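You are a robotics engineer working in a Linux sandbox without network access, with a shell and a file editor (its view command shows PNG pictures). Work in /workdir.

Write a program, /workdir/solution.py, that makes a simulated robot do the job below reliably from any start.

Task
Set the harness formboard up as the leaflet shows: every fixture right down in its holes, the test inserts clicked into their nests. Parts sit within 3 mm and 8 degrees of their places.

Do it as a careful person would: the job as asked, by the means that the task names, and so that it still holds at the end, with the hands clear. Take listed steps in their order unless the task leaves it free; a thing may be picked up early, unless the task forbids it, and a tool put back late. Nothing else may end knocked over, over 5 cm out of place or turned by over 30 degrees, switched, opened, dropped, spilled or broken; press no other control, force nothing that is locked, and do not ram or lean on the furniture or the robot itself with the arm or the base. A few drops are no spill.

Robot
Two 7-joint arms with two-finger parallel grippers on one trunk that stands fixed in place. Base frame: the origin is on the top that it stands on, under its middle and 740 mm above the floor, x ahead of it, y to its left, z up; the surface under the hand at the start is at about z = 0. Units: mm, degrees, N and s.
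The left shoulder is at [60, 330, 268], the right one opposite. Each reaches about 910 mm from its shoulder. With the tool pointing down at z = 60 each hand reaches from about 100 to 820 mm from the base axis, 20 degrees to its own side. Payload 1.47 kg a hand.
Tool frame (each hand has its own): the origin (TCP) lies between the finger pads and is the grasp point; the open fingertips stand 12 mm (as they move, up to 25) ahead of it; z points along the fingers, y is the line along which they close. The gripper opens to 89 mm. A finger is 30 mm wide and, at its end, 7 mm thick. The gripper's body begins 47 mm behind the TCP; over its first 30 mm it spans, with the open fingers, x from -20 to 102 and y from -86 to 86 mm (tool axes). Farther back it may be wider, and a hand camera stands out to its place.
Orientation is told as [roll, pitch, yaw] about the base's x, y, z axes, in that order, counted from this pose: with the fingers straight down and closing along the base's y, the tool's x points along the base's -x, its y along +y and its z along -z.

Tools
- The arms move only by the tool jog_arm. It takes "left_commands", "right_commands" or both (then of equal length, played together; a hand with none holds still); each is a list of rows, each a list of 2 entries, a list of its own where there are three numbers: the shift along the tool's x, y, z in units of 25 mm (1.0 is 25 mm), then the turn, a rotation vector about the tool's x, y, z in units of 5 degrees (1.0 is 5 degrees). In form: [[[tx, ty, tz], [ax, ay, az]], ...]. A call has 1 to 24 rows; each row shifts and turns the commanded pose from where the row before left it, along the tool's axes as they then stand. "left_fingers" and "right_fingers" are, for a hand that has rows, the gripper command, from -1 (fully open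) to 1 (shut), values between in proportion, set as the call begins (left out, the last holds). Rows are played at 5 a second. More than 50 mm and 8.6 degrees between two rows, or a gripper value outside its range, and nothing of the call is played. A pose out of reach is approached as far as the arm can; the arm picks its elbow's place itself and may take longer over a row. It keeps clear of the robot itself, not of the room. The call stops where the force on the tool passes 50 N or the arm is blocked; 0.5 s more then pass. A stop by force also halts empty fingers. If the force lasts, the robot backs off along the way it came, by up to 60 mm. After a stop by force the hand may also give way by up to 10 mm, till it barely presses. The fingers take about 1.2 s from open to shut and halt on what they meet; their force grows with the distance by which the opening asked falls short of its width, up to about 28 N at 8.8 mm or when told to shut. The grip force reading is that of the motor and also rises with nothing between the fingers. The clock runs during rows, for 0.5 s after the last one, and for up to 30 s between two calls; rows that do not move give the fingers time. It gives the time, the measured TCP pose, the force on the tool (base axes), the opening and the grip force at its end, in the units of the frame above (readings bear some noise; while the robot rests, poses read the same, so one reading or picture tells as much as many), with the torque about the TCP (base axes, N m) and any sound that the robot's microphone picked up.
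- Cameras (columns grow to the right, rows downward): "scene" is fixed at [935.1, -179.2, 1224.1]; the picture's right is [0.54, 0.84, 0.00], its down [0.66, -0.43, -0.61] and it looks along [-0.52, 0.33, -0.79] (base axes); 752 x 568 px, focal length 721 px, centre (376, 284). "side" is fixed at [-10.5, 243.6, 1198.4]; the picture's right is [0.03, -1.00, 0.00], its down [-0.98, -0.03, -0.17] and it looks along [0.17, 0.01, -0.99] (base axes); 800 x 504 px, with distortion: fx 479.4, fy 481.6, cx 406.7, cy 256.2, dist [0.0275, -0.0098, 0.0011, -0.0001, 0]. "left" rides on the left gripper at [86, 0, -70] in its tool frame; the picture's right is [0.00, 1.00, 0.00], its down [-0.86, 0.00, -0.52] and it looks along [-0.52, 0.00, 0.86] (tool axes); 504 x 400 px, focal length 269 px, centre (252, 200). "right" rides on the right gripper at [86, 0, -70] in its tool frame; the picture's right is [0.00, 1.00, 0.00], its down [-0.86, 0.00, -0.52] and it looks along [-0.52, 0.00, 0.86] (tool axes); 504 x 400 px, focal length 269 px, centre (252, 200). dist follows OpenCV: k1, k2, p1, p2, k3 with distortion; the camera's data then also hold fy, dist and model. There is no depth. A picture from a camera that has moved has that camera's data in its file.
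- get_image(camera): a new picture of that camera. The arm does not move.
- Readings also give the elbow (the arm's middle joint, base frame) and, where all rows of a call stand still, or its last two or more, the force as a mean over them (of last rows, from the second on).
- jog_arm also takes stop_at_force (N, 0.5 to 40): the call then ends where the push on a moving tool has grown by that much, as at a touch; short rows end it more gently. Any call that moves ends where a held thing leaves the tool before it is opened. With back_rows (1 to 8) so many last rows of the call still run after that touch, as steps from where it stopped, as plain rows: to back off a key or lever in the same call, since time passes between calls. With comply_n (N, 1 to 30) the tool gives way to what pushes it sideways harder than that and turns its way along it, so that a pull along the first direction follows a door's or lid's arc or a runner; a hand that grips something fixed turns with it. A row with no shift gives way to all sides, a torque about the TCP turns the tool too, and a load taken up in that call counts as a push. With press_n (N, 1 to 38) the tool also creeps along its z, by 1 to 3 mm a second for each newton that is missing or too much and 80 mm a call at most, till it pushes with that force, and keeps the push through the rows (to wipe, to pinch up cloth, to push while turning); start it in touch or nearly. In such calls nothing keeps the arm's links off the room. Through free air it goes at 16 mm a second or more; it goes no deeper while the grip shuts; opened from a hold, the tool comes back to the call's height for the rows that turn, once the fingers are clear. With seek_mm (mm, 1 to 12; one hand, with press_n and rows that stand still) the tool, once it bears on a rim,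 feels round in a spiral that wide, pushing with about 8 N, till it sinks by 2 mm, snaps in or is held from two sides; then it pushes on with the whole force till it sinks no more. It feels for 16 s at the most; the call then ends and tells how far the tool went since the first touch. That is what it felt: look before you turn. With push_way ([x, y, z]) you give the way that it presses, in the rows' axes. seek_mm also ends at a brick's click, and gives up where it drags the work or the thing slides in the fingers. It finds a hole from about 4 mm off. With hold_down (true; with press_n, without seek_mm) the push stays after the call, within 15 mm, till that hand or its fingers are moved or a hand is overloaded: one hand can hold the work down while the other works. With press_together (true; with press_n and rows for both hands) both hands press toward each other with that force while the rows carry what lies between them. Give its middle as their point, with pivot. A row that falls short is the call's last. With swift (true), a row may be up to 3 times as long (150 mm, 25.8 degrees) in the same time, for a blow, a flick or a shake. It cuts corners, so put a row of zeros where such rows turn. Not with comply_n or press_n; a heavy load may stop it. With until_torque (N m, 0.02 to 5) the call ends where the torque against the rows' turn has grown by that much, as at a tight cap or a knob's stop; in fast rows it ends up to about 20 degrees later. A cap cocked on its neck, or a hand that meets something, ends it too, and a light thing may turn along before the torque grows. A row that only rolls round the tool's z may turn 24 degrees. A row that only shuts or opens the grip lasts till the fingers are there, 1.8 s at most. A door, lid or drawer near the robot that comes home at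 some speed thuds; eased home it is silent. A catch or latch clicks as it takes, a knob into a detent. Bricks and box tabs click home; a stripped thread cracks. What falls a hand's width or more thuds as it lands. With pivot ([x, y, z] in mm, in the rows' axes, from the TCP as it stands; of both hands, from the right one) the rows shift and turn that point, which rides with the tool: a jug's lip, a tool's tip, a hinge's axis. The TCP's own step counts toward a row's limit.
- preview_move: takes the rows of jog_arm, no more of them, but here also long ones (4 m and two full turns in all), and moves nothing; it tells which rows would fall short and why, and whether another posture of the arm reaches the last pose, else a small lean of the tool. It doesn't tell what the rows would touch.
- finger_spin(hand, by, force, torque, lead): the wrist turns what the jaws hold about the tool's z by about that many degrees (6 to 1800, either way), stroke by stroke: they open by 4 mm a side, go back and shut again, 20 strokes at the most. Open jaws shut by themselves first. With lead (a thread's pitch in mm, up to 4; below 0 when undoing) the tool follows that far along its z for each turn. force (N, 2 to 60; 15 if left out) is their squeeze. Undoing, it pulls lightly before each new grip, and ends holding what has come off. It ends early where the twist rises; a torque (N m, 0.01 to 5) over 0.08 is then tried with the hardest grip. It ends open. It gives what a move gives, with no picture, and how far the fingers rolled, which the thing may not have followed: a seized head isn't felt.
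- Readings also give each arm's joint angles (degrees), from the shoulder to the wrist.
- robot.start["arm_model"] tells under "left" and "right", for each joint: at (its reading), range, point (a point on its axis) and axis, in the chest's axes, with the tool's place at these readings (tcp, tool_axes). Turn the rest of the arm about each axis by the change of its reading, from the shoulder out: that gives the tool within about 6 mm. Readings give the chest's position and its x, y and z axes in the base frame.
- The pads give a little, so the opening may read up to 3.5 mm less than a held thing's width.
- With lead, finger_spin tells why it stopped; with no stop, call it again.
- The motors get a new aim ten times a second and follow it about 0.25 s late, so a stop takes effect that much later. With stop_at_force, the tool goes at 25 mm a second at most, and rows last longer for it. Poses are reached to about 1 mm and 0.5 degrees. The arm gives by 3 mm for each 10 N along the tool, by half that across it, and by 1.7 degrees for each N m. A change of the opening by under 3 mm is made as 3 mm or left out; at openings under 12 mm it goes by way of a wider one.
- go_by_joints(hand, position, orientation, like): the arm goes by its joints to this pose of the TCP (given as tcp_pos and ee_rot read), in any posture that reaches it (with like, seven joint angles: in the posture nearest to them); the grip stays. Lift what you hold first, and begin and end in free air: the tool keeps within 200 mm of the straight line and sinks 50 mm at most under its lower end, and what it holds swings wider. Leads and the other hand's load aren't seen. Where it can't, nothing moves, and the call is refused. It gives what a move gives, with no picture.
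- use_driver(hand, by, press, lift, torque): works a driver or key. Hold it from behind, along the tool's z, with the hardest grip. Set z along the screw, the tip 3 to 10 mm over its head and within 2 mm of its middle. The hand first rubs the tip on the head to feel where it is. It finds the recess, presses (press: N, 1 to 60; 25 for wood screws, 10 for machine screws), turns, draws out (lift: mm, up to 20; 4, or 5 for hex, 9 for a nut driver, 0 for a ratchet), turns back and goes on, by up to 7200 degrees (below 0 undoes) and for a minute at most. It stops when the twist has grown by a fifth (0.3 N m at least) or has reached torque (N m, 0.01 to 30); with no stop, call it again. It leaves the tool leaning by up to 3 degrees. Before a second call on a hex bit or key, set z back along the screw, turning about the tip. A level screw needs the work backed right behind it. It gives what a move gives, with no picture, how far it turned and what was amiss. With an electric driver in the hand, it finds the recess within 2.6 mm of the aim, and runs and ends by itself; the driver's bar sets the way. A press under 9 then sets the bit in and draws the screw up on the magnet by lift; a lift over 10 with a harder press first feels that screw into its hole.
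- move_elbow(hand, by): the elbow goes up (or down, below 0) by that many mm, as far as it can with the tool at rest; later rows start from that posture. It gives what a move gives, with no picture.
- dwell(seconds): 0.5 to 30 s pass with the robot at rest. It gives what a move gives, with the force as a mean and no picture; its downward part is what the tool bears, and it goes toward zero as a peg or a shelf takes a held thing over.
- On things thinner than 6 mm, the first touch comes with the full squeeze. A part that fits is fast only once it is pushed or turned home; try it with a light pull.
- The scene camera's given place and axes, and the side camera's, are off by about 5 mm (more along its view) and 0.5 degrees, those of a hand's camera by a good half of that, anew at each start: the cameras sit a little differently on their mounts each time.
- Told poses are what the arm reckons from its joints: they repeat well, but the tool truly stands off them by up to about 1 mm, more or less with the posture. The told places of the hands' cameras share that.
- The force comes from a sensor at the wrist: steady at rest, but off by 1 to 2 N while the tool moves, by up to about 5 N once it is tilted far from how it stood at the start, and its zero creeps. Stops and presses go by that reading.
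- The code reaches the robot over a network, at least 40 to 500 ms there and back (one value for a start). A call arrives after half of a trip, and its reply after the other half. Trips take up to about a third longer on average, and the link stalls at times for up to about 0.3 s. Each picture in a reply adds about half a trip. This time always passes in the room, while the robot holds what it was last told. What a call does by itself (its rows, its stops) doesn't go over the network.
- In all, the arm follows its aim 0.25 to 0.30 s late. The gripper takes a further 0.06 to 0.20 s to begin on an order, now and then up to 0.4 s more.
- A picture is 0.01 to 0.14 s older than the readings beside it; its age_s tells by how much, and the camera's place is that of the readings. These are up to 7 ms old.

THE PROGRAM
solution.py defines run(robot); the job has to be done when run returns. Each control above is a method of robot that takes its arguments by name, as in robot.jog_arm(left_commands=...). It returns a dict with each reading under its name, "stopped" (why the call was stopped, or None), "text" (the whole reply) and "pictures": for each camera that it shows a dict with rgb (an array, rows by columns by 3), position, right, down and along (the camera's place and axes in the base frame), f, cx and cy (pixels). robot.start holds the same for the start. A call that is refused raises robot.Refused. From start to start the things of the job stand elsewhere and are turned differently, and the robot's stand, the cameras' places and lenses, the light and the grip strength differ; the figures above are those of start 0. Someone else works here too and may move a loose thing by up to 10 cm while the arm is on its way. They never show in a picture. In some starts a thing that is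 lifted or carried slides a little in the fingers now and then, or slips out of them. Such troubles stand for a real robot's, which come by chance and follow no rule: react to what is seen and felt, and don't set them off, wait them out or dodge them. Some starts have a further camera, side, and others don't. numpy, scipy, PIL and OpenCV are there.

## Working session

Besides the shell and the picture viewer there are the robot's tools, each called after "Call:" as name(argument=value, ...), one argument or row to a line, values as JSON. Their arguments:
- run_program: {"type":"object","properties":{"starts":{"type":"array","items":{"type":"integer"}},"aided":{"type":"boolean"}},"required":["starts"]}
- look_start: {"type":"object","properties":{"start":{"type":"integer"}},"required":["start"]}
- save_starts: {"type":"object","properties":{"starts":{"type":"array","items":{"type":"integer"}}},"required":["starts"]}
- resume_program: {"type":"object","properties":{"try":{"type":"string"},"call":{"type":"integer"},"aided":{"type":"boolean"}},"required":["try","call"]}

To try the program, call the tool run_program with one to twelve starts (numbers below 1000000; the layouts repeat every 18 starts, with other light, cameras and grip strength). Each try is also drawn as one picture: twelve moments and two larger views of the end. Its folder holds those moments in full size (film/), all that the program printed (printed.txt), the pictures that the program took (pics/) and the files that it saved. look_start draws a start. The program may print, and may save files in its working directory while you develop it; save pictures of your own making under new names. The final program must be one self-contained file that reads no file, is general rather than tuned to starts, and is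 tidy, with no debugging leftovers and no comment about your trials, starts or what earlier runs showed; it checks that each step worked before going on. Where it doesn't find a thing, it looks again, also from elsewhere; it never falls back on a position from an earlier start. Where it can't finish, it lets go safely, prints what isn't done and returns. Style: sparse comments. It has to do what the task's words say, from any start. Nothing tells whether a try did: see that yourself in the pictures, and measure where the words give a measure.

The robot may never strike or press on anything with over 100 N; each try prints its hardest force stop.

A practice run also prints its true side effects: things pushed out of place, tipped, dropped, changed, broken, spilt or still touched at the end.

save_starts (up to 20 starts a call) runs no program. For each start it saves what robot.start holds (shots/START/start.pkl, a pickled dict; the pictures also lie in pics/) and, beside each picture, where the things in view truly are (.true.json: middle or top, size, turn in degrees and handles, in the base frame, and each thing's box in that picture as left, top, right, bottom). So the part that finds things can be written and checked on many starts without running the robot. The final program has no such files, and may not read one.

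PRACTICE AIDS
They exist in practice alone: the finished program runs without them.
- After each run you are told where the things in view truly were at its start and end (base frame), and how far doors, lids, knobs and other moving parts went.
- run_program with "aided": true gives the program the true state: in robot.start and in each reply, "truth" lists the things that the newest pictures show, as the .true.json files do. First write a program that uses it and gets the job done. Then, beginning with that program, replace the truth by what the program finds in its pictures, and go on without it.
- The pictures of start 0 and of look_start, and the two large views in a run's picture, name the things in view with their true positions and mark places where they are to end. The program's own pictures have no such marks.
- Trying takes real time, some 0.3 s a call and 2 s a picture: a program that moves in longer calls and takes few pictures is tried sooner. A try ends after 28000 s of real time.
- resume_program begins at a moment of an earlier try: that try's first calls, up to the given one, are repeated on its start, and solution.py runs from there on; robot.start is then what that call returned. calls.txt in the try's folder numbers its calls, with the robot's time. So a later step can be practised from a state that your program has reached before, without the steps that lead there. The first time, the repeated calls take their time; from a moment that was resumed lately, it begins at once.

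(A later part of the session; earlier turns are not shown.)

View /workdir/dev/v/a.png

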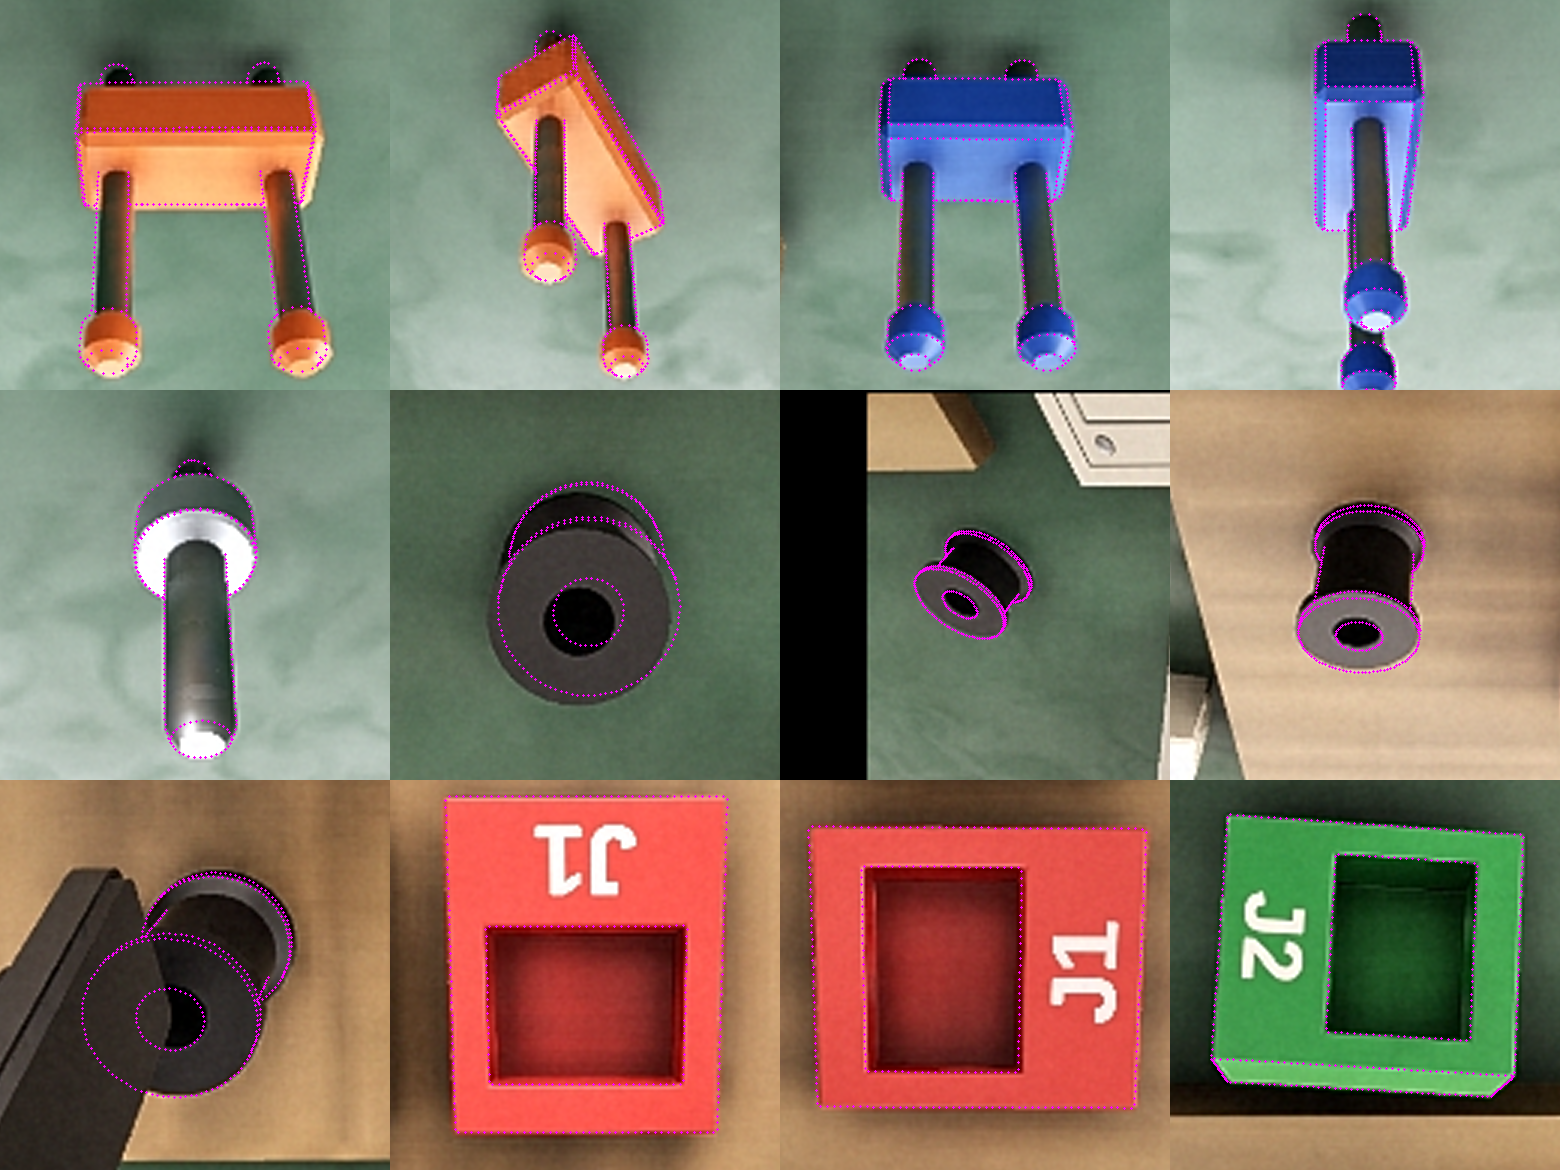

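```bash
cd /workdir; ls; ls dev dev/src; cat dev/src/a_geom.py dev/src/b_models.py
```

```text
dev
pics
runs
shots
solution.py
start0
dev:
crop.py
dims.py
dl.py
lst.py
mont.py
src
v
x1.py
x2.py
xlib.py

dev/src:
a_geom.py
b_models.py
c_vision.py
d_kin.py
"""Sets up the harness formboard: nests, inserts, posts, sleeves, orange forks, blue forks."""
import itertools

import cv2
import numpy as np
from scipy import ndimage
from scipy.optimize import least_squares
from scipy.spatial import ConvexHull
from scipy.spatial.transform import Rotation

# ---------------------------------------------------------------- geometry (mm, degrees)

X, Y, Z = np.eye(3)
DOWN = np.diag([-1.0, 1.0, -1.0])
HANDS = ("left", "right")


def unit(v):
    v = np.asarray(v, float)
    return v / np.maximum(np.linalg.norm(v, axis=-1, keepdims=True), 1e-9)


def rot(axis, angle=1.0):
    return Rotation.from_rotvec(np.asarray(axis, float) * angle, degrees=True).as_matrix()


def rotvec(R):
    return Rotation.from_matrix(R).as_rotvec(degrees=True)


def pose(p=(0, 0, 0), R=None):
    T = np.eye(4)
    T[:3, 3] = p
    if R is not None:
        T[:3, :3] = R
    return T


def inv(T):
    return pose(-T[:3, 3] @ T[:3, :3], T[:3, :3].T)


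def apply(T, points):
    return np.asarray(points, float) @ T[:3, :3].T + T[:3, 3]


def shifted(T, by):
    return pose(T[:3, 3] + by, T[:3, :3])


def gap(A, B):
    """Distance and angle between two poses."""
    return np.linalg.norm(A[:3, 3] - B[:3, 3]), np.linalg.norm(rotvec(A[:3, :3].T @ B[:3, :3]))


def blend(A, B, s):
    turn = rotvec(A[:3, :3].T @ B[:3, :3])
    return pose(A[:3, 3] + s * (B[:3, 3] - A[:3, 3]), A[:3, :3] @ rot(turn, s))


def align(a, b):
    """The shortest rotation that takes direction a to b."""
    axis = np.cross(a, b)
    if np.linalg.norm(axis) < 1e-8:
        axis = np.cross(a, [0.31, 0.53, 0.79])
    return rot(unit(axis), angle_between(a, b))


def angle_between(a, b):
    return np.degrees(np.arccos(np.clip(unit(a) @ unit(b), -1, 1)))


def grid(*axes):
    return np.array(list(itertools.product(*axes)), float)


# ---------------------------------------------------------------- shapes

def block(x, y, z, chamfer=0.0):
    """Corners of a box from its (low, high) ranges; a single number is a half size."""
    box = np.array([(-s, s) if np.isscalar(s) else s for s in (x, y, z)], float)
    inner = box + [chamfer, -chamfer]
    return np.unique(np.vstack([grid(*np.where(np.eye(3)[k, :, None], box, inner)) for k in range(3)]), axis=0)


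def ring(r, z, x=0.0, y=0.0, sides=20):
    a = np.arange(sides) * 2 * np.pi / sides
    return np.c_[x + r * np.cos(a), y + r * np.sin(a), np.full(sides, z)]


def lathe(profile, x=0.0, y=0.0, sides=16):
    return np.vstack([ring(r, z, x, y, sides) for r, z in profile])


def frame(x, y, z):
    return np.array([[x[0], y[0], z], [x[1], y[0], z], [x[1], y[1], z], [x[0], y[1], z]], float)


def stripe(a, b, width, z):
    side = unit([a[1] - b[1], b[0] - a[0]]) * width / 2
    return [np.c_[np.array([a, b]) + s * side, [z, z]] for s in (1, -1)]


class Shape:
    """Convex pieces (vertices, paint) and drawn outlines, sampled for matching with pictures."""

    def __init__(self, pieces, marks=(), spots=(), spacing=2.0):
        planes, self.starts, edges, patches, solids = [], [], [], [], []
        for vertices, paint in pieces:
            hull = ConvexHull(vertices)
            _, first, face = np.unique(hull.equations.round(4) + 0.0, axis=0, return_index=True, return_inverse=True)
            self.starts.append(len(planes))
            face = face.ravel() + len(planes)
            planes += list(hull.equations[first])
            for i, neighbours in enumerate(hull.neighbors):
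                for k, j in enumerate(neighbours):
                    if face[i] < face[j]:
                        a, b = vertices[np.delete(hull.simplices[i], k)]
                        bend = angle_between(planes[face[i]][:3], planes[face[j]][:3])
                        edges.append((a, b, face[i], face[j], 0.6 * (bend > 70) + 0.2 * (bend > 40)))
            low, high = vertices.min(0), vertices.max(0)
            middle, half = (low + high) / 2, (high - low) / 2
            solids.append((middle, half, np.hypot(*(vertices - middle)[:, :2].T).max() < 1.02 * half[0]))
            if paint:
                steps = [np.linspace(-0.7, 0.7, int(h / spacing / 2.5)) if h > 5 * spacing / 2 else [0] for h in half]
                patches += [(p, paint) for p in middle + grid(*[s if len(s) > 1 else [0] for s in steps]) * half]
        self.planes = np.array(planes)
        for line in marks:
            face = int(np.abs(np.c_[line, np.ones(len(line))] @ self.planes.T).max(0).argmin())
            pairs = zip(line, np.roll(line, -1, 0)) if len(line) > 2 else [line]
            edges += [(a, b, face, face, 1.0) for a, b in pairs]
        samples = []
        for a, b, f, g, crease in edges:
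            length = np.linalg.norm(b - a)
            n = max(1, round(length / spacing))
            samples += [[*(a + (b - a) * (i + 0.5) / n), *unit(b - a), f, g, crease, length / n / spacing]
                        for i in range(n)]
        samples = np.array(samples)
        self.points, self.tangents, self.faces = samples[:, :3], samples[:, 3:6], samples[:, 6:8].astype(int)
        self.creases, self.lengths = samples[:, 8], samples[:, 9]
        self.patches = {paint: np.array([p for p, c in patches if c == paint]) for _, paint in patches}
        self.spots = spots
        self.solids = solids
        self.vertices = np.vstack([v for v, _ in pieces])
        self.radius = np.linalg.norm(self.vertices, axis=1).max()

    def hides(self, points, eye, shrink=0.15):
        """Which of the points (own frame) this shape hides from the eye."""
        near = points @ self.planes[:, :3].T + self.planes[:, 3] + shrink
        far = self.planes[:, :3] @ eye + self.planes[:, 3] + shrink
        t = near / np.where(near == far, 1e-9, near - far)
        enter = np.where(near > 0, np.where(far > 0, 9, t), 0)
        leave = np.where((near <= 0) & (far > 0), t, 1)
        return (np.maximum.reduceat(enter, self.starts, 1) < np.minimum.reduceat(leave, self.starts, 1)).any(1)

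    def outline(self, eye):
        """Indices and weights of the edge samples that the eye (own frame) sees."""
        front = (self.planes[:, :3] @ eye + self.planes[:, 3] > 0)[self.faces].sum(1)
        weight = np.where(front == 1, 1.0, (front == 2) * self.creases) * self.lengths
        index = np.flatnonzero(weight)
        index = index[~self.hides(self.points[index], eye)]
        return index, weight[index]
```

```bash
cd /workdir; cat dev/src/c_vision.py dev/src/d_kin.py dev/dl.py
```

```text
# ---------------------------------------------------------------- pictures

def sample(image, uv):
    uv = np.ascontiguousarray(uv, np.float32)
    return cv2.remap(image, uv, None, cv2.INTER_LINEAR, borderMode=cv2.BORDER_REPLICATE)


class View:
    """A picture with its camera's pose and the shapes that may stand in the way."""

    def __init__(self, picture, T, blockers=(), slack=0.5):
        self.rgb = np.asarray(picture["rgb"])[..., :3]
        self.T, self.f, self.slack = T, picture["f"], slack
        self.centre = np.array([picture["cx"], picture["cy"]]) - 0.5
        self.size = np.array(self.rgb.shape[1::-1])
        self.blockers = list(blockers)
        self.tone = cv2.GaussianBlur(np.sqrt(self.rgb.astype(np.float32) + 12) * 16, (0, 0), 0.6)

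    @property
    def eye(self):
        return self.T[:3, 3]

    def project(self, points):
        local = (points - self.eye) @ self.T[:3, :3]
        return local[..., :2] * (self.f / np.maximum(local[..., 2:], 1.0)) + self.centre

    def shows(self, points, others=(), border=4):
        uv = self.project(points)
        ok = ((uv > border) & (uv < self.size - 1 - border)).all(1)
        for shape, T in [*self.blockers, *others]:
            ray = unit(points[ok] - self.eye)
            near = np.linalg.norm(np.cross(ray, T[:3, 3] - self.eye), axis=1) < shape.radius
            if near.any():
                index, local = np.flatnonzero(ok)[near], inv(T)
                ok[index] = ~shape.hides(apply(local, points[index]), apply(local, self.eye))
        return ok

    def edges(self, shape, T, others=()):
        """The shape's visible edge samples: own-frame points, pixels, picture normals and weights."""
        index, weight = shape.outline(apply(inv(T), self.eye))
        points = apply(T, shape.points[index])
        ok = self.shows(points, others)
        index, weight, points = index[ok], weight[ok], points[ok]
        uv = self.project(points)
        along = self.project(points + shape.tangents[index] @ T[:3, :3].T) - uv
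        scale = np.linalg.norm(along, axis=1)
        weight = weight * np.minimum(1, scale * np.linalg.norm(points - self.eye, axis=1) / self.f)
        return shape.points[index], uv, unit(along)[:, ::-1] * [1, -1], weight

    def snap(self, uv, normals, reach):
        """Offset along each normal to the likeliest picture edge, and that edge's strength (0 to 1)."""
        steps = np.arange(-np.ceil(reach) - 1.5, np.ceil(reach) + 1.6, 0.5)
        line = uv[:, None] + steps[:, None] * normals[:, None]
        side = normals[:, None, ::-1] * [1, -1]
        a, b, c = (sample(self.tone, line + s * side) for s in (-1, 0, 1))
        mean = (a + b + c) / 3
        across = np.linalg.norm(mean[:, 2:] - mean[:, :-2], axis=2)
        clean = across - 0.5 * np.linalg.norm(a - c, axis=2)[:, 1:-1]
        left, mid, right = across[:, :-2], across[:, 1:-1], across[:, 2:]
        strength = np.clip((clean[:, 1:-1] - 3) / 14, 0, None) * ((mid >= left) & (mid > right))
        best = (np.sqrt(strength) * np.exp(-(steps[2:-2] / reach) ** 2)).argmax(1)
        rows = np.arange(len(uv))
        left, mid, right = left[rows, best], mid[rows, best], right[rows, best]
        fine = np.clip(0.25 * (left - right) / np.minimum(left - 2 * mid + right, -1e-6), -0.25, 0.25)
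        return steps[2:-2][best] + fine, np.minimum(strength[rows, best], 1)


def refine(shape, T, views, others=(), prior=None, reaches=(5, 4, 3, 2, 2, 1.5, 1.5)):
    """Fits the pose to picture edges. prior = (pose, axes, six sigmas along and about these axes).

    Returns the pose and the share of its edges that the pictures bear out."""
    home, axes, sigmas = prior or (T, np.eye(3), (8, 8, 8, 15, 15, 15))
    stiff = np.kron(np.eye(2), axes).T / np.array(sigmas, float)[:, None]
    shifts, support = np.zeros((len(views), 2)), 0.0
    for reach in reaches:
        H, g = np.eye(6 + shifts.size) * 0.02, np.zeros(6 + shifts.size)
        H[:6, :6] += stiff.T @ stiff
        g[:6] = stiff.T @ stiff @ np.r_[home[:3, 3] - T[:3, 3], rotvec(home[:3, :3] @ T[:3, :3].T)]
        found = total = 0.0
        for k, view in enumerate(views):
            points, uv, normals, weight = view.edges(shape, T, others)
            own = slice(6 + 2 * k, 8 + 2 * k)
            loose = (view.slack * view.f / np.linalg.norm(T[:3, 3] - view.eye)) ** 2
            H[own, own] += np.eye(2) / loose
            g[own] -= shifts[k] / loose
            if len(uv) < 3:
                continue
            offset, strength = view.snap(uv + shifts[k], normals, reach)
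            world = apply(T, points)
            local = (world - view.eye) @ view.T[:3, :3]
            pull = np.c_[normals, -np.sum(normals * local[:, :2], 1) / local[:, 2]] * view.f / local[:, 2:]
            pull = pull @ view.T[:3, :3].T
            J = np.zeros((len(uv), len(g)))
            J[:, :3], J[:, 3:6], J[:, own] = pull, np.radians(np.cross(world - T[:3, 3], pull)), normals
            w = 2 * weight * strength / (1 + (offset / (0.35 * reach)) ** 2)
            H += J.T @ (J * w[:, None])
            g += J.T @ (w * offset)
            found += np.sum(weight * strength * np.exp(-(offset / 1.2) ** 2))
            total += weight.sum()
        step = np.linalg.solve(H, g)
        T = pose(T[:3, 3] + step[:3], rot(step[3:6]) @ T[:3, :3])
        shifts += step[6:].reshape(-1, 2)
        support = found / max(total, 12)
    return T, support


# ---------------------------------------------------------------- arm kinematics

class Kinematics:
    """Batched forward and inverse kinematics from the robot's own arm model."""

    def __init__(self, model, chest):
        self.at = np.array(model["at"], float)
        self.low, self.high = np.array(model["range"], float).T
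        self.points = apply(chest, model["point"])
        self.axes = unit(np.array(model["axis"]) @ chest[:3, :3].T)
        tool = Rotation.from_matrix(np.array(model["tool_axes"]).T).as_matrix()
        self.tool = chest @ pose(model["tcp"], tool)
        self.cross = np.array([np.cross(np.eye(3), a) for a in self.axes])
        self.shoulder = self.points[0]
        self.sense = np.sign(self.axes[0, 2])

    def forward(self, q):
        """Tool poses, joint points and joint axes for rows of joint angles."""
        a = np.radians(np.atleast_2d(q) - self.at)
        R, p = np.tile(np.eye(3), (len(a), 1, 1)), np.zeros((len(a), 3))
        points, axes = [], []
        for j, K in enumerate(self.cross):
            points.append(R @ self.points[j] + p)
            axes.append(R @ self.axes[j])
            R = R @ (np.eye(3) + np.sin(a[:, j, None, None]) * K + (1 - np.cos(a[:, j, None, None])) * (K @ K))
            p = points[-1] - R @ self.points[j]
        T = np.tile(np.eye(4), (len(a), 1, 1))
        T[:, :3, :3], T[:, :3, 3] = R, p
        return T @ self.tool, np.stack(points, 1), np.stack(axes, 1)

    def solve(self, targets, q, rest=None, rounds=40, margin=7):
        """Joint angles near the seeds q, drawn toward rest, and whether they reach the targets."""
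        q = np.array(q, float)
        rest = q.copy() if rest is None else rest
        low, high = self.low + margin, self.high - margin
        for i in range(rounds + 1):
            T, points, axes = self.forward(q)
            shift = targets[:, :3, 3] - T[:, :3, 3]
            turn = Rotation.from_matrix(targets[:, :3, :3] @ T[:, :3, :3].transpose(0, 2, 1)).as_rotvec()
            if i == rounds:
                return q, (np.linalg.norm(shift, axis=1) < 1.5) & (np.linalg.norm(turn, axis=1) < 0.01)
            J = np.concatenate([np.cross(axes, T[:, None, :3, 3] - points) / 300, axes], 2).transpose(0, 2, 1)
            error = np.c_[shift / 300, turn]
            pull = np.radians(rest - q) * [0, 0, 0.4, 0, 0, 0, 0] * (i < rounds - 8)
            free = np.ones_like(q)
            for _ in range(2):
                Jf = J * free[:, None]
                want = error - np.einsum("nij,nj->ni", Jf, pull)
                gain = np.linalg.solve(Jf @ Jf.transpose(0, 2, 1) + 2e-3 * np.eye(6), want[..., None])[..., 0]
                step = np.degrees(np.einsum("nij,ni->nj", Jf, gain) + pull * free)
                free = free * ~(((q <= low) & (step < 0)) | ((q >= high) & (step > 0)))
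            step *= np.minimum(1, 20 / np.maximum(np.abs(step).max(1, keepdims=True), 1e-9))
            q = np.clip(q + step, low, high)

    def postures(self, targets, swivel=0.0):
        """An elbow-up posture for each target pose, and whether it reaches."""
        wrist = targets[:, :3, 3] - 250 * targets[:, :3, 2] - self.shoulder
        reach = np.hypot(wrist[:, 0], wrist[:, 1])
        q = np.zeros((len(targets), 7))
        q[:, 0] = (self.sense * np.degrees(np.arctan2(wrist[:, 1], wrist[:, 0])) - swivel + 180) % 360 - 180
        for j, values in ((1, (-55, -25, 5, 50)), (3, (165, 145, 115, 45)), (5, (70, 62, 60, 85))):
            q[:, j] = np.interp(reach, (150, 300, 480, 700), values)
        q[:, 2] = swivel
        T, _, axes = self.forward(q)
        x, want = T[:, :3, 0], targets[:, :3, 0]
        q[:, 6] = np.degrees(np.arctan2(np.sum(np.cross(x, want) * axes[:, 6], 1), np.sum(x * want, 1)))
        q, ok = self.solve(targets, np.clip(q, self.low + 8, self.high - 8))
        again = ~ok & (np.abs(q[:, 6]) > 160)
        if again.any():
            seed = q[again]
            seed[:, 6] *= -1
            q[again], ok[again] = self.solve(targets[again], seed)
        return q, ok
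import pickle,glob,json,time,sys
for _f in sorted(glob.glob('/workdir/dev/src/[a-y]_*.py')): exec(compile(open(_f).read(),_f,'exec'))
np.set_printoptions(suppress=True,precision=2,linewidth=170)
def told(c): return pose(c['position'],Rotation.from_matrix(np.c_[c['right'],c['down'],c['along']]).as_matrix())
def tool(d,h): return pose(d[h+'_tcp_pos'],Rotation.from_euler('xyz',d[h+'_ee_rot'],degrees=True).as_matrix()@DOWN)
def overlay(view,items,size=140,S=3,centre=None,flip=False):
    c=view.project(items[0][1][:3,3] if centre is None else centre); o=np.round(c-size/2).astype(int)
    im=cv2.warpAffine(view.rgb[...,::-1].copy(),np.array([[S,0,(-o[0]+.5)*S-.5],[0,S,(-o[1]+.5)*S-.5]],float),(int(size*S),int(size*S)),flags=cv2.INTER_CUBIC)
    for sh,T in items:
        for u in view.edges(sh,T)[1]:
            x,y=np.round((u-o+.5)*S-.5).astype(int); cv2.circle(im,(int(x),int(y)),1,(255,0,255),-1)
    return im
def sheet(ims,cols,name='dev/v/a.png'):
    ims=list(ims)
    while len(ims)%cols: ims.append(np.zeros_like(ims[0]))
    cv2.imwrite('/workdir/'+name,np.vstack([np.hstack(ims[i:i+cols]) for i in range(0,len(ims),cols)]))
```

```bash
cd /workdir; cat dev/x2.py dev/dims.py dev/lst.py; ls runs runs/005_start0 runs/004_start0 runs/007_start0
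```

```text
import pickle
np.set_printoptions(suppress=True,precision=1,linewidth=150)
class XX:
    def __init__(s,robot):
        s.r=robot; s.o=dict(robot.start); o=s.o
        ch=pose(o['chest position'],np.array(o['chest axes']).T)
        am=o.get('arm_model') or pickle.load(open('/workdir/shots/0/start.pkl','rb'))['arm_model']
        s.K={h:Kinematics(am[h],ch) for h in HANDS}
    def T(s,h): return pose(s.o[h+'_tcp_pos'],Rotation.from_euler('xyz',s.o[h+'_ee_rot'],degrees=True).as_matrix()@DOWN)
    def call(s,h,name,tag='',**k):
        o=getattr(s.r,name)(**k); s.o.update(o)
        extra={a:b for a,b in o.items() if not a.startswith(('left_','right_','chest','text','truth','pictures','t','stopped')) and 'allow' not in a}
        if tag: print(tag,o[h+'_tcp_pos'],o[h+'_ee_rot'],'F',o[h+'_contact_force'],'M',o[h+'_wrist_torque'],'w',o[h+'_width'],o[h+'_grip_force'],'t',o['t'],o['stopped'] or '',extra or '')
        return o
    def go(s,h,T):
        q,ok=s.K[h].postures(T[None]); assert ok[0],T
        return s.call(h,'go_by_joints',hand=h,position=T[:3,3].tolist(),orientation=Rotation.from_matrix(T[:3,:3]@DOWN).as_euler('xyz',degrees=True).tolist(),like=q[0].tolist())
    def line(s,h,T,step=40,tag='',**k):
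        A=s.T(h); d,a=gap(A,T); n=int(min(24,max(1,np.ceil(d/step),np.ceil(a/8))))
        P=[blend(A,T,i/n) for i in range(n+1)]; D=[inv(P[i])@P[i+1] for i in range(n)]
        return s.call(h,'jog_arm',tag,**{h+'_commands':[[(e[:3,3]/25).tolist(),(rotvec(e[:3,:3])/5).tolist()] for e in D]},**k)
    def settle(s,h,T):
        for i in range(5):
            s.line(h,T); e=s.T(h)[:3,3]-T[:3,3]
            if np.hypot(*e[:2])<0.35: break
        print('  settled',i,e)
    def still(s,h,n,tag='',**k): return s.call(h,'jog_arm',tag,**{h+'_commands':[[[0,0,0],[0,0,0]]]*n},**k)
    def grip(s,h,w,tag=''): return s.still(h,1,tag,**{h+'_fingers':float(np.clip(1-2*w/88.8,-1,1))})
    def pic(s,cam,name):
        o=s.r.get_image(camera=cam); pickle.dump({**s.o,'pic':o['pictures'][cam],'truth':o.get('truth')},open(name+'.pkl','wb')); return o
    def near(s,cam,name,p):
        for t in s.pic(cam,name).get('truth',[]):
            if np.linalg.norm(np.array(t['centre'])[:2]-p[:2])<25: print('   TRUE',t['name'],t['centre'],t['yaw'],t['tilt'])
def G(p,yaw,pitch=0): return pose(p,rot(Z,yaw)@rot(Y,pitch)@DOWN)
def up(T,d): return shifted(T,[0,0,d])
exec(open('/workdir/dev/dl.py').read())
CAL={'left':[-6.59,-4.58,-0.44,0.05,-0.18,-0.44],'right':[-0.43,-0.79,1.28,-0.06,0.15,-0.46]}
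def V(f,h):
    d=pickle.load(open(f,'rb')); e=np.array(CAL[h]); return View(d['pic'],told(d['pic'])@pose(e[:3],rot(e[3:]).T))
def fork(p,hy,sp):
    z0=-31.5; P=[(block(8,hy,(p['b0'],p['b1']),p['ch']),'c')]
    for s in (-sp,sp):
        P+=[(lathe([(p['pr']-.8,z0),(p['pr'],z0+1.2),(p['pr'],p['b0']+1)],0,s,12),None),(lathe([(p['r'],p['b1']-1),(p['r'],p['c0']+1)],0,s,12),None),
            (lathe([(p['r']+.2,p['c0']),(p['cr'],p['c1']),(p['cr'],p['c2']),(p['tr'],31.5)],0,s,12),'c')]
    return Shape(P,spacing=1)
def post(p):
    return Shape([(lathe([(p['pr']-.8,-29),(p['pr'],-27.8),(p['pr'],p['b0']+1)]),None),(lathe([(p['cr'],p['b0']),(p['cr'],p['b1']-p['ch']),(p['cr']-p['ch'],p['b1'])],sides=20),'c'),(lathe([(p['r'],p['b1']-1),(p['r'],p['c0']),(p['tr'],29)]),'c')],spacing=1)
def sleeve(p):
    return Shape([(lathe([(p['R'],-13),(p['R'],-p['t']),(p['r'],-p['t2'])],sides=24),'c'),(lathe([(p['r'],-12),(p['r'],12)],sides=24),'c'),(lathe([(p['R'],13),(p['R'],p['t']),(p['r'],p['t2'])],sides=24),'c')],[ring(p['b'],13),ring(p['b'],-13)],spacing=1)
def nest(p):
    return Shape([(block(p['x'],p['y'],(p['b0'],16)),'c'),(lathe([(4,-16),(4,-3)],13.5),None),(lathe([(2.5,-16),(2.5,-3)],-13.5),None)],[frame((p['p0'],p['p1']),(-p['py'],p['py']),16)],spacing=1)
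def insert(p):
    return Shape([(block(p['x'],p['y'],(-p['z'],p['s']+2),p['ch']),'c'),(block(p['X'],p['Y'],(p['s'],p['z']),p['c2']),'c')],[frame((-p['ix'],p['ix']),(-p['iy'],p['iy']),p['z'])],spacing=1)
R4='runs/004_start0/'
ins=pose([345,-227,11.],np.c_[Z,np.cross(rot(Z,-102)@X,Z),rot(Z,-102)@X])
fp=dict(b0=-19.5,b1=-7.5,ch=1.2,pr=3,r=2.6,c0=23.5,c1=25.5,c2=29,cr=4.1,tr=2)
J={'orange':(lambda p:fork(p,p['hy'],p['sp']),dict(fp,hy=19,sp=13),[(pose([513,686,31.5],rot(Z,14)),[V(R4+n+'.pkl','left') for n in ('orangeA','orangeB','blueA')])]),
   'blue':(lambda p:fork(p,p['hy'],p['sp']),dict(fp,hy=15,sp=9),[(pose([345,742,31.5],rot(Z,178)),[V(R4+n+'.pkl','left') for n in ('blueA','blueB')])]),
   'post':(post,dict(pr=4,b0=-17,b1=-8,ch=1,cr=9.5,r=5,c0=26,tr=3),[(pose([132,768,29]),[V(R4+'post.pkl','left')])]),
   'sleeve':(sleeve,dict(R=13.2,r=11,t=10.5,t2=9,b=5.3),[(pose([431,-59,13]),[V(R4+'sleeve.pkl','right')]+[V(f'runs/003_start0/{k}.pkl','right') for k in (2,8)]),(pose([252,-152,29]),[V(R4+n+'.pkl','right') for n in ('greenA','nestA')])]),
   'nest':(nest,dict(x=24,y=20,b0=-4,p0=-6,p1=17,py=14.4),[(pose([300,-75,20],rot(Z,-90)),[V(R4+n+'.pkl','right') for n in ('nestA','nestB','nestC','greenA')]),(pose([132,-127,15],rot(Z,86)@rot(X,-35)),[V(R4+n+'.pkl','right') for n in ('greenA','greenB')])]),
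   'insert':(insert,dict(x=10.8,y=13.8,z=15,s=4,ch=1,X=11,Y=14,c2=.5,ix=9.4,iy=12.4),[(ins,[V(f,'right') for f in glob.glob(R4+'ins*.pkl')])])}
ims=[]
for name,(build,p,items) in J.items():
    for it in range(4):
        sh=build(p); items=[(refine(sh,T,vs,prior=(T,np.eye(3),(3,3,.3,1,1,3) if it else (3,3,.5,2,2,3)))[0],vs) for T,vs in items]
        A=[];B=[]
        ds=[]
        for k in p:
            s2=build({**p,k:p[k]+0.01}); ds.append(s2)
        from scipy.spatial import cKDTree
        for T,vs in items:
            for v in vs:
                pts,uv,n,w=v.edges(sh,T)
                if len(uv)<5: continue
                o,s=v.snap(uv,n,2); w=np.sqrt(w*s/(1+(o/.7)**2))
                cols=[]
                for s2 in ds:
                    dd,ii=cKDTree(s2.points).query(pts); cols.append(np.sum((v.project(apply(T,s2.points[ii]))-uv)*n,1)/0.01*(dd<0.03))
                A.append(np.array(cols).T*w[:,None]); B.append(o*w)
        A=np.vstack(A+[np.eye(len(p))*2]); B=np.r_[np.concatenate(B),np.zeros(len(p))]
        d=np.linalg.lstsq(A,B,rcond=None)[0]; p={k:round(float(p[k]+e),2) for k,e in zip(p,d)}
    sh=build(p); print(name,p)
    for T,vs in items:
        T,s=refine(sh,T,vs); print('   ',T[:3,3],rotvec(T[:3,:3]),round(s,2)); ims+=[overlay(v,[(sh,T)],130,3) for v in vs[:2]]
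sheet(ims[:12],4)
for f,h in [(R4+'ins78.pkl','right'),(R4+'nestC.pkl','right'),(R4+'sleeve.pkl','right'),(R4+'post.pkl','left'),(R4+'J1.pkl','left')]:
    d=pickle.load(open(f,'rb')); M=inv(tool(d,h))@told(d['pic']); print(h,M[:3,3],rotvec(M[:3,:3]))
import json,glob,pickle
for s in range(18):
    th={}
    for f in glob.glob(f'shots/{s}/pics/*.true.json'):
        for t in json.load(open(f))['things']:
            th[(t['name'],tuple(t['centre']))]=t
    st=pickle.load(open(f'shots/{s}/start.pkl','rb'))
    print('== start',s,len(th),st['left_tcp_pos'],st['right_tcp_pos'],st['chest position'],[ (c,p['rgb'].shape[:2],p['position'].round().tolist(),p['f']) for c,p in st['pictures'].items()])
    for k in sorted(th):
        t=th[k]; print('  ',t['name'],t['centre'],t['size'],'yaw',t['yaw'],'tilt',t['tilt'],t['foot_top_z'], {a:b for a,b in t.items() if a not in ('name','centre','size','yaw','tilt','foot_top_z','box')} or '')
runs:
002_start1
003_start0
004_start0
005_start0
006_start4
007_start0

runs/004_start0:
J1.pkl
blueA.pkl
blueB.pkl
calls.txt
film
film.png
greenA.pkl
greenB.pkl
ins-102.pkl
ins-12.pkl
ins-147.pkl
ins-57.pkl
ins33.pkl
ins78.pkl
nestA.pkl
nestB.pkl
nestC.pkl
orangeA.pkl
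orangeB.pkl
pics
post.pkl
printed.txt
sleeve.pkl
solution.py

runs/005_start0:
bL0.pkl
bL1.pkl
bL2.pkl
bL3.pkl
bL4.pkl
bL5.pkl
bR0.pkl
bR1.pkl
bR2.pkl
bR3.pkl
bR4.pkl
bR5.pkl
bR6.pkl
calls.txt
film
film.png
gBack30.pkl
gBack89.pkl
gFront0.pkl
gFront50.pkl
gFront89.pkl
gSide.pkl
gSide30.pkl
nestHeld.pkl
nestPre.pkl
nestU0.pkl
nestU1.pkl
nestU2.pkl
nestUp.pkl
pics
printed.txt
solution.py

runs/007_start0:
calls.txt
film
film.png
insHeld.pkl
insHover.pkl
insIn.pkl
insIn2.pkl
nestHover.pkl
nestIn.pkl
pics
printed.txt
solution.py
```

View /workdir/start0/pics/000_scene.png

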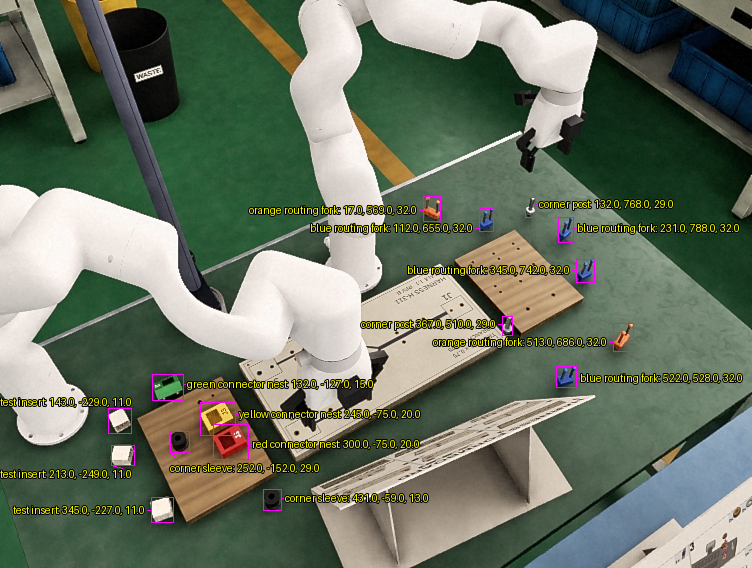

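```bash
cd /workdir; cat dev/mont.py; cat dev/crop.py; ls shots/0 shots/0/pics; python3 dev/mont.py dev/v/a.png 3 0.8 0 $(for i in 1 2 3 4 5 6; do ls shots/$i/pics/*scene.png; done); python3 -c "
import json;print(json.dumps(json.load(open('shots/0/pics/000_scene.true.json')))[:1500])"
```

```text
import sys,cv2,numpy as np
# usage: mont.py out cols scale rot files...
out,cols,sc,rot=sys.argv[1],int(sys.argv[2]),float(sys.argv[3]),int(sys.argv[4])
ims=[]
for f in sys.argv[5:]:
    im=cv2.imread(f)
    if rot: im=im[::-1,::-1].copy()
    im=cv2.resize(im,None,fx=sc,fy=sc,interpolation=cv2.INTER_CUBIC if sc>=1 else cv2.INTER_AREA)
    cv2.putText(im,f.split('/')[-1][:-4],(4,16),0,0.55,(0,0,255),2); ims.append(im)
h=max(i.shape[0] for i in ims); w=max(i.shape[1] for i in ims)
ims=[cv2.copyMakeBorder(i,0,h-i.shape[0],0,w-i.shape[1],0) for i in ims]
while len(ims)%cols: ims.append(np.zeros_like(ims[0]))
cv2.imwrite(out,np.vstack([np.hstack(ims[i:i+cols]) for i in range(0,len(ims),cols)]))
import sys,cv2,numpy as np,pickle
out,cols,sc=sys.argv[1],int(sys.argv[2]),float(sys.argv[3]); x0,y0,x1,y1=map(int,sys.argv[4].split(','))
ims=[]
for f in sys.argv[5:]:
    im=pickle.load(open(f,'rb'))['pic']['rgb'][...,::-1] if f.endswith('pkl') else cv2.imread(f)
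    im=im[y0:y1,x0:x1][::-1,::-1].copy()
    im=cv2.resize(im,None,fx=sc,fy=sc,interpolation=cv2.INTER_CUBIC)
    cv2.putText(im,f.split('/')[-1][:-4],(4,16),0,0.55,(0,0,255),2); ims.append(im)
while len(ims)%cols: ims.append(np.zeros_like(ims[0]))
cv2.imwrite(out,np.vstack([np.hstack(ims[i:i+cols]) for i in range(0,len(ims),cols)]))
shots/0:
pics
start.pkl

shots/0/pics:
000_left.json
000_left.png
000_left.true.json
000_right.json
000_right.png
000_right.true.json
000_scene.json
000_scene.png
000_scene.true.json
000_side.json
000_side.png
000_side.true.json
{"time_s": 0.0, "things": [{"name": "orange routing fork", "centre": [17.0, 569.0, 32.0], "size": [16.0, 38.0, 63.0], "yaw": 115.0, "tilt": 0, "foot_top_z": [0.0, 63.0], "box": [423, 196, 440, 221]}, {"name": "orange routing fork", "centre": [513.0, 686.0, 32.0], "size": [16.0, 38.0, 63.0], "yaw": 14.0, "tilt": 0, "foot_top_z": [0.0, 63.0], "box": [613, 323, 633, 351]}, {"name": "blue routing fork", "centre": [345.0, 742.0, 32.0], "size": [16.0, 30.0, 63.0], "yaw": 178.0, "tilt": 0, "foot_top_z": [0.0, 63.0], "box": [576, 259, 594, 282]}, {"name": "blue routing fork", "centre": [522.0, 528.0, 32.0], "size": [16.0, 30.0, 63.0], "yaw": 164.0, "tilt": 0, "foot_top_z": [0.0, 63.0], "box": [556, 366, 576, 387]}, {"name": "blue routing fork", "centre": [112.0, 655.0, 32.0], "size": [16.0, 30.0, 63.0], "yaw": -179.0, "tilt": 0, "foot_top_z": [0.0, 63.0], "box": [479, 208, 493, 231]}, {"name": "blue routing fork", "centre": [231.0, 788.0, 32.0], "size": [16.0, 30.0, 63.0], "yaw": -168.0, "tilt": 0, "foot_top_z": [0.0, 63.0], "box": [558, 217, 573, 242]}, {"name": "corner post", "centre": [367.0, 510.0, 29.0], "size": [19.0, 19.0, 58.0], "yaw": 129.0, "tilt": 0, "foot_top_z": [0.0, 58.0], "box": [502, 316, 512, 335]}, {"name":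 "corner sleeve", "centre": [431.0, -59.0, 13.0], "size": [27.0, 26.0, 26.0], "yaw": 53.0, "tilt": 0, "foot_top_z": [0.0, 26.0], "box": [263, 489, 281, 510]}, {"name": "corner post", "centre": [132.0, 768.0, 29.0], "size": [19.0, 19.0, 58.0], "yaw": 127.0, "tilt"
```

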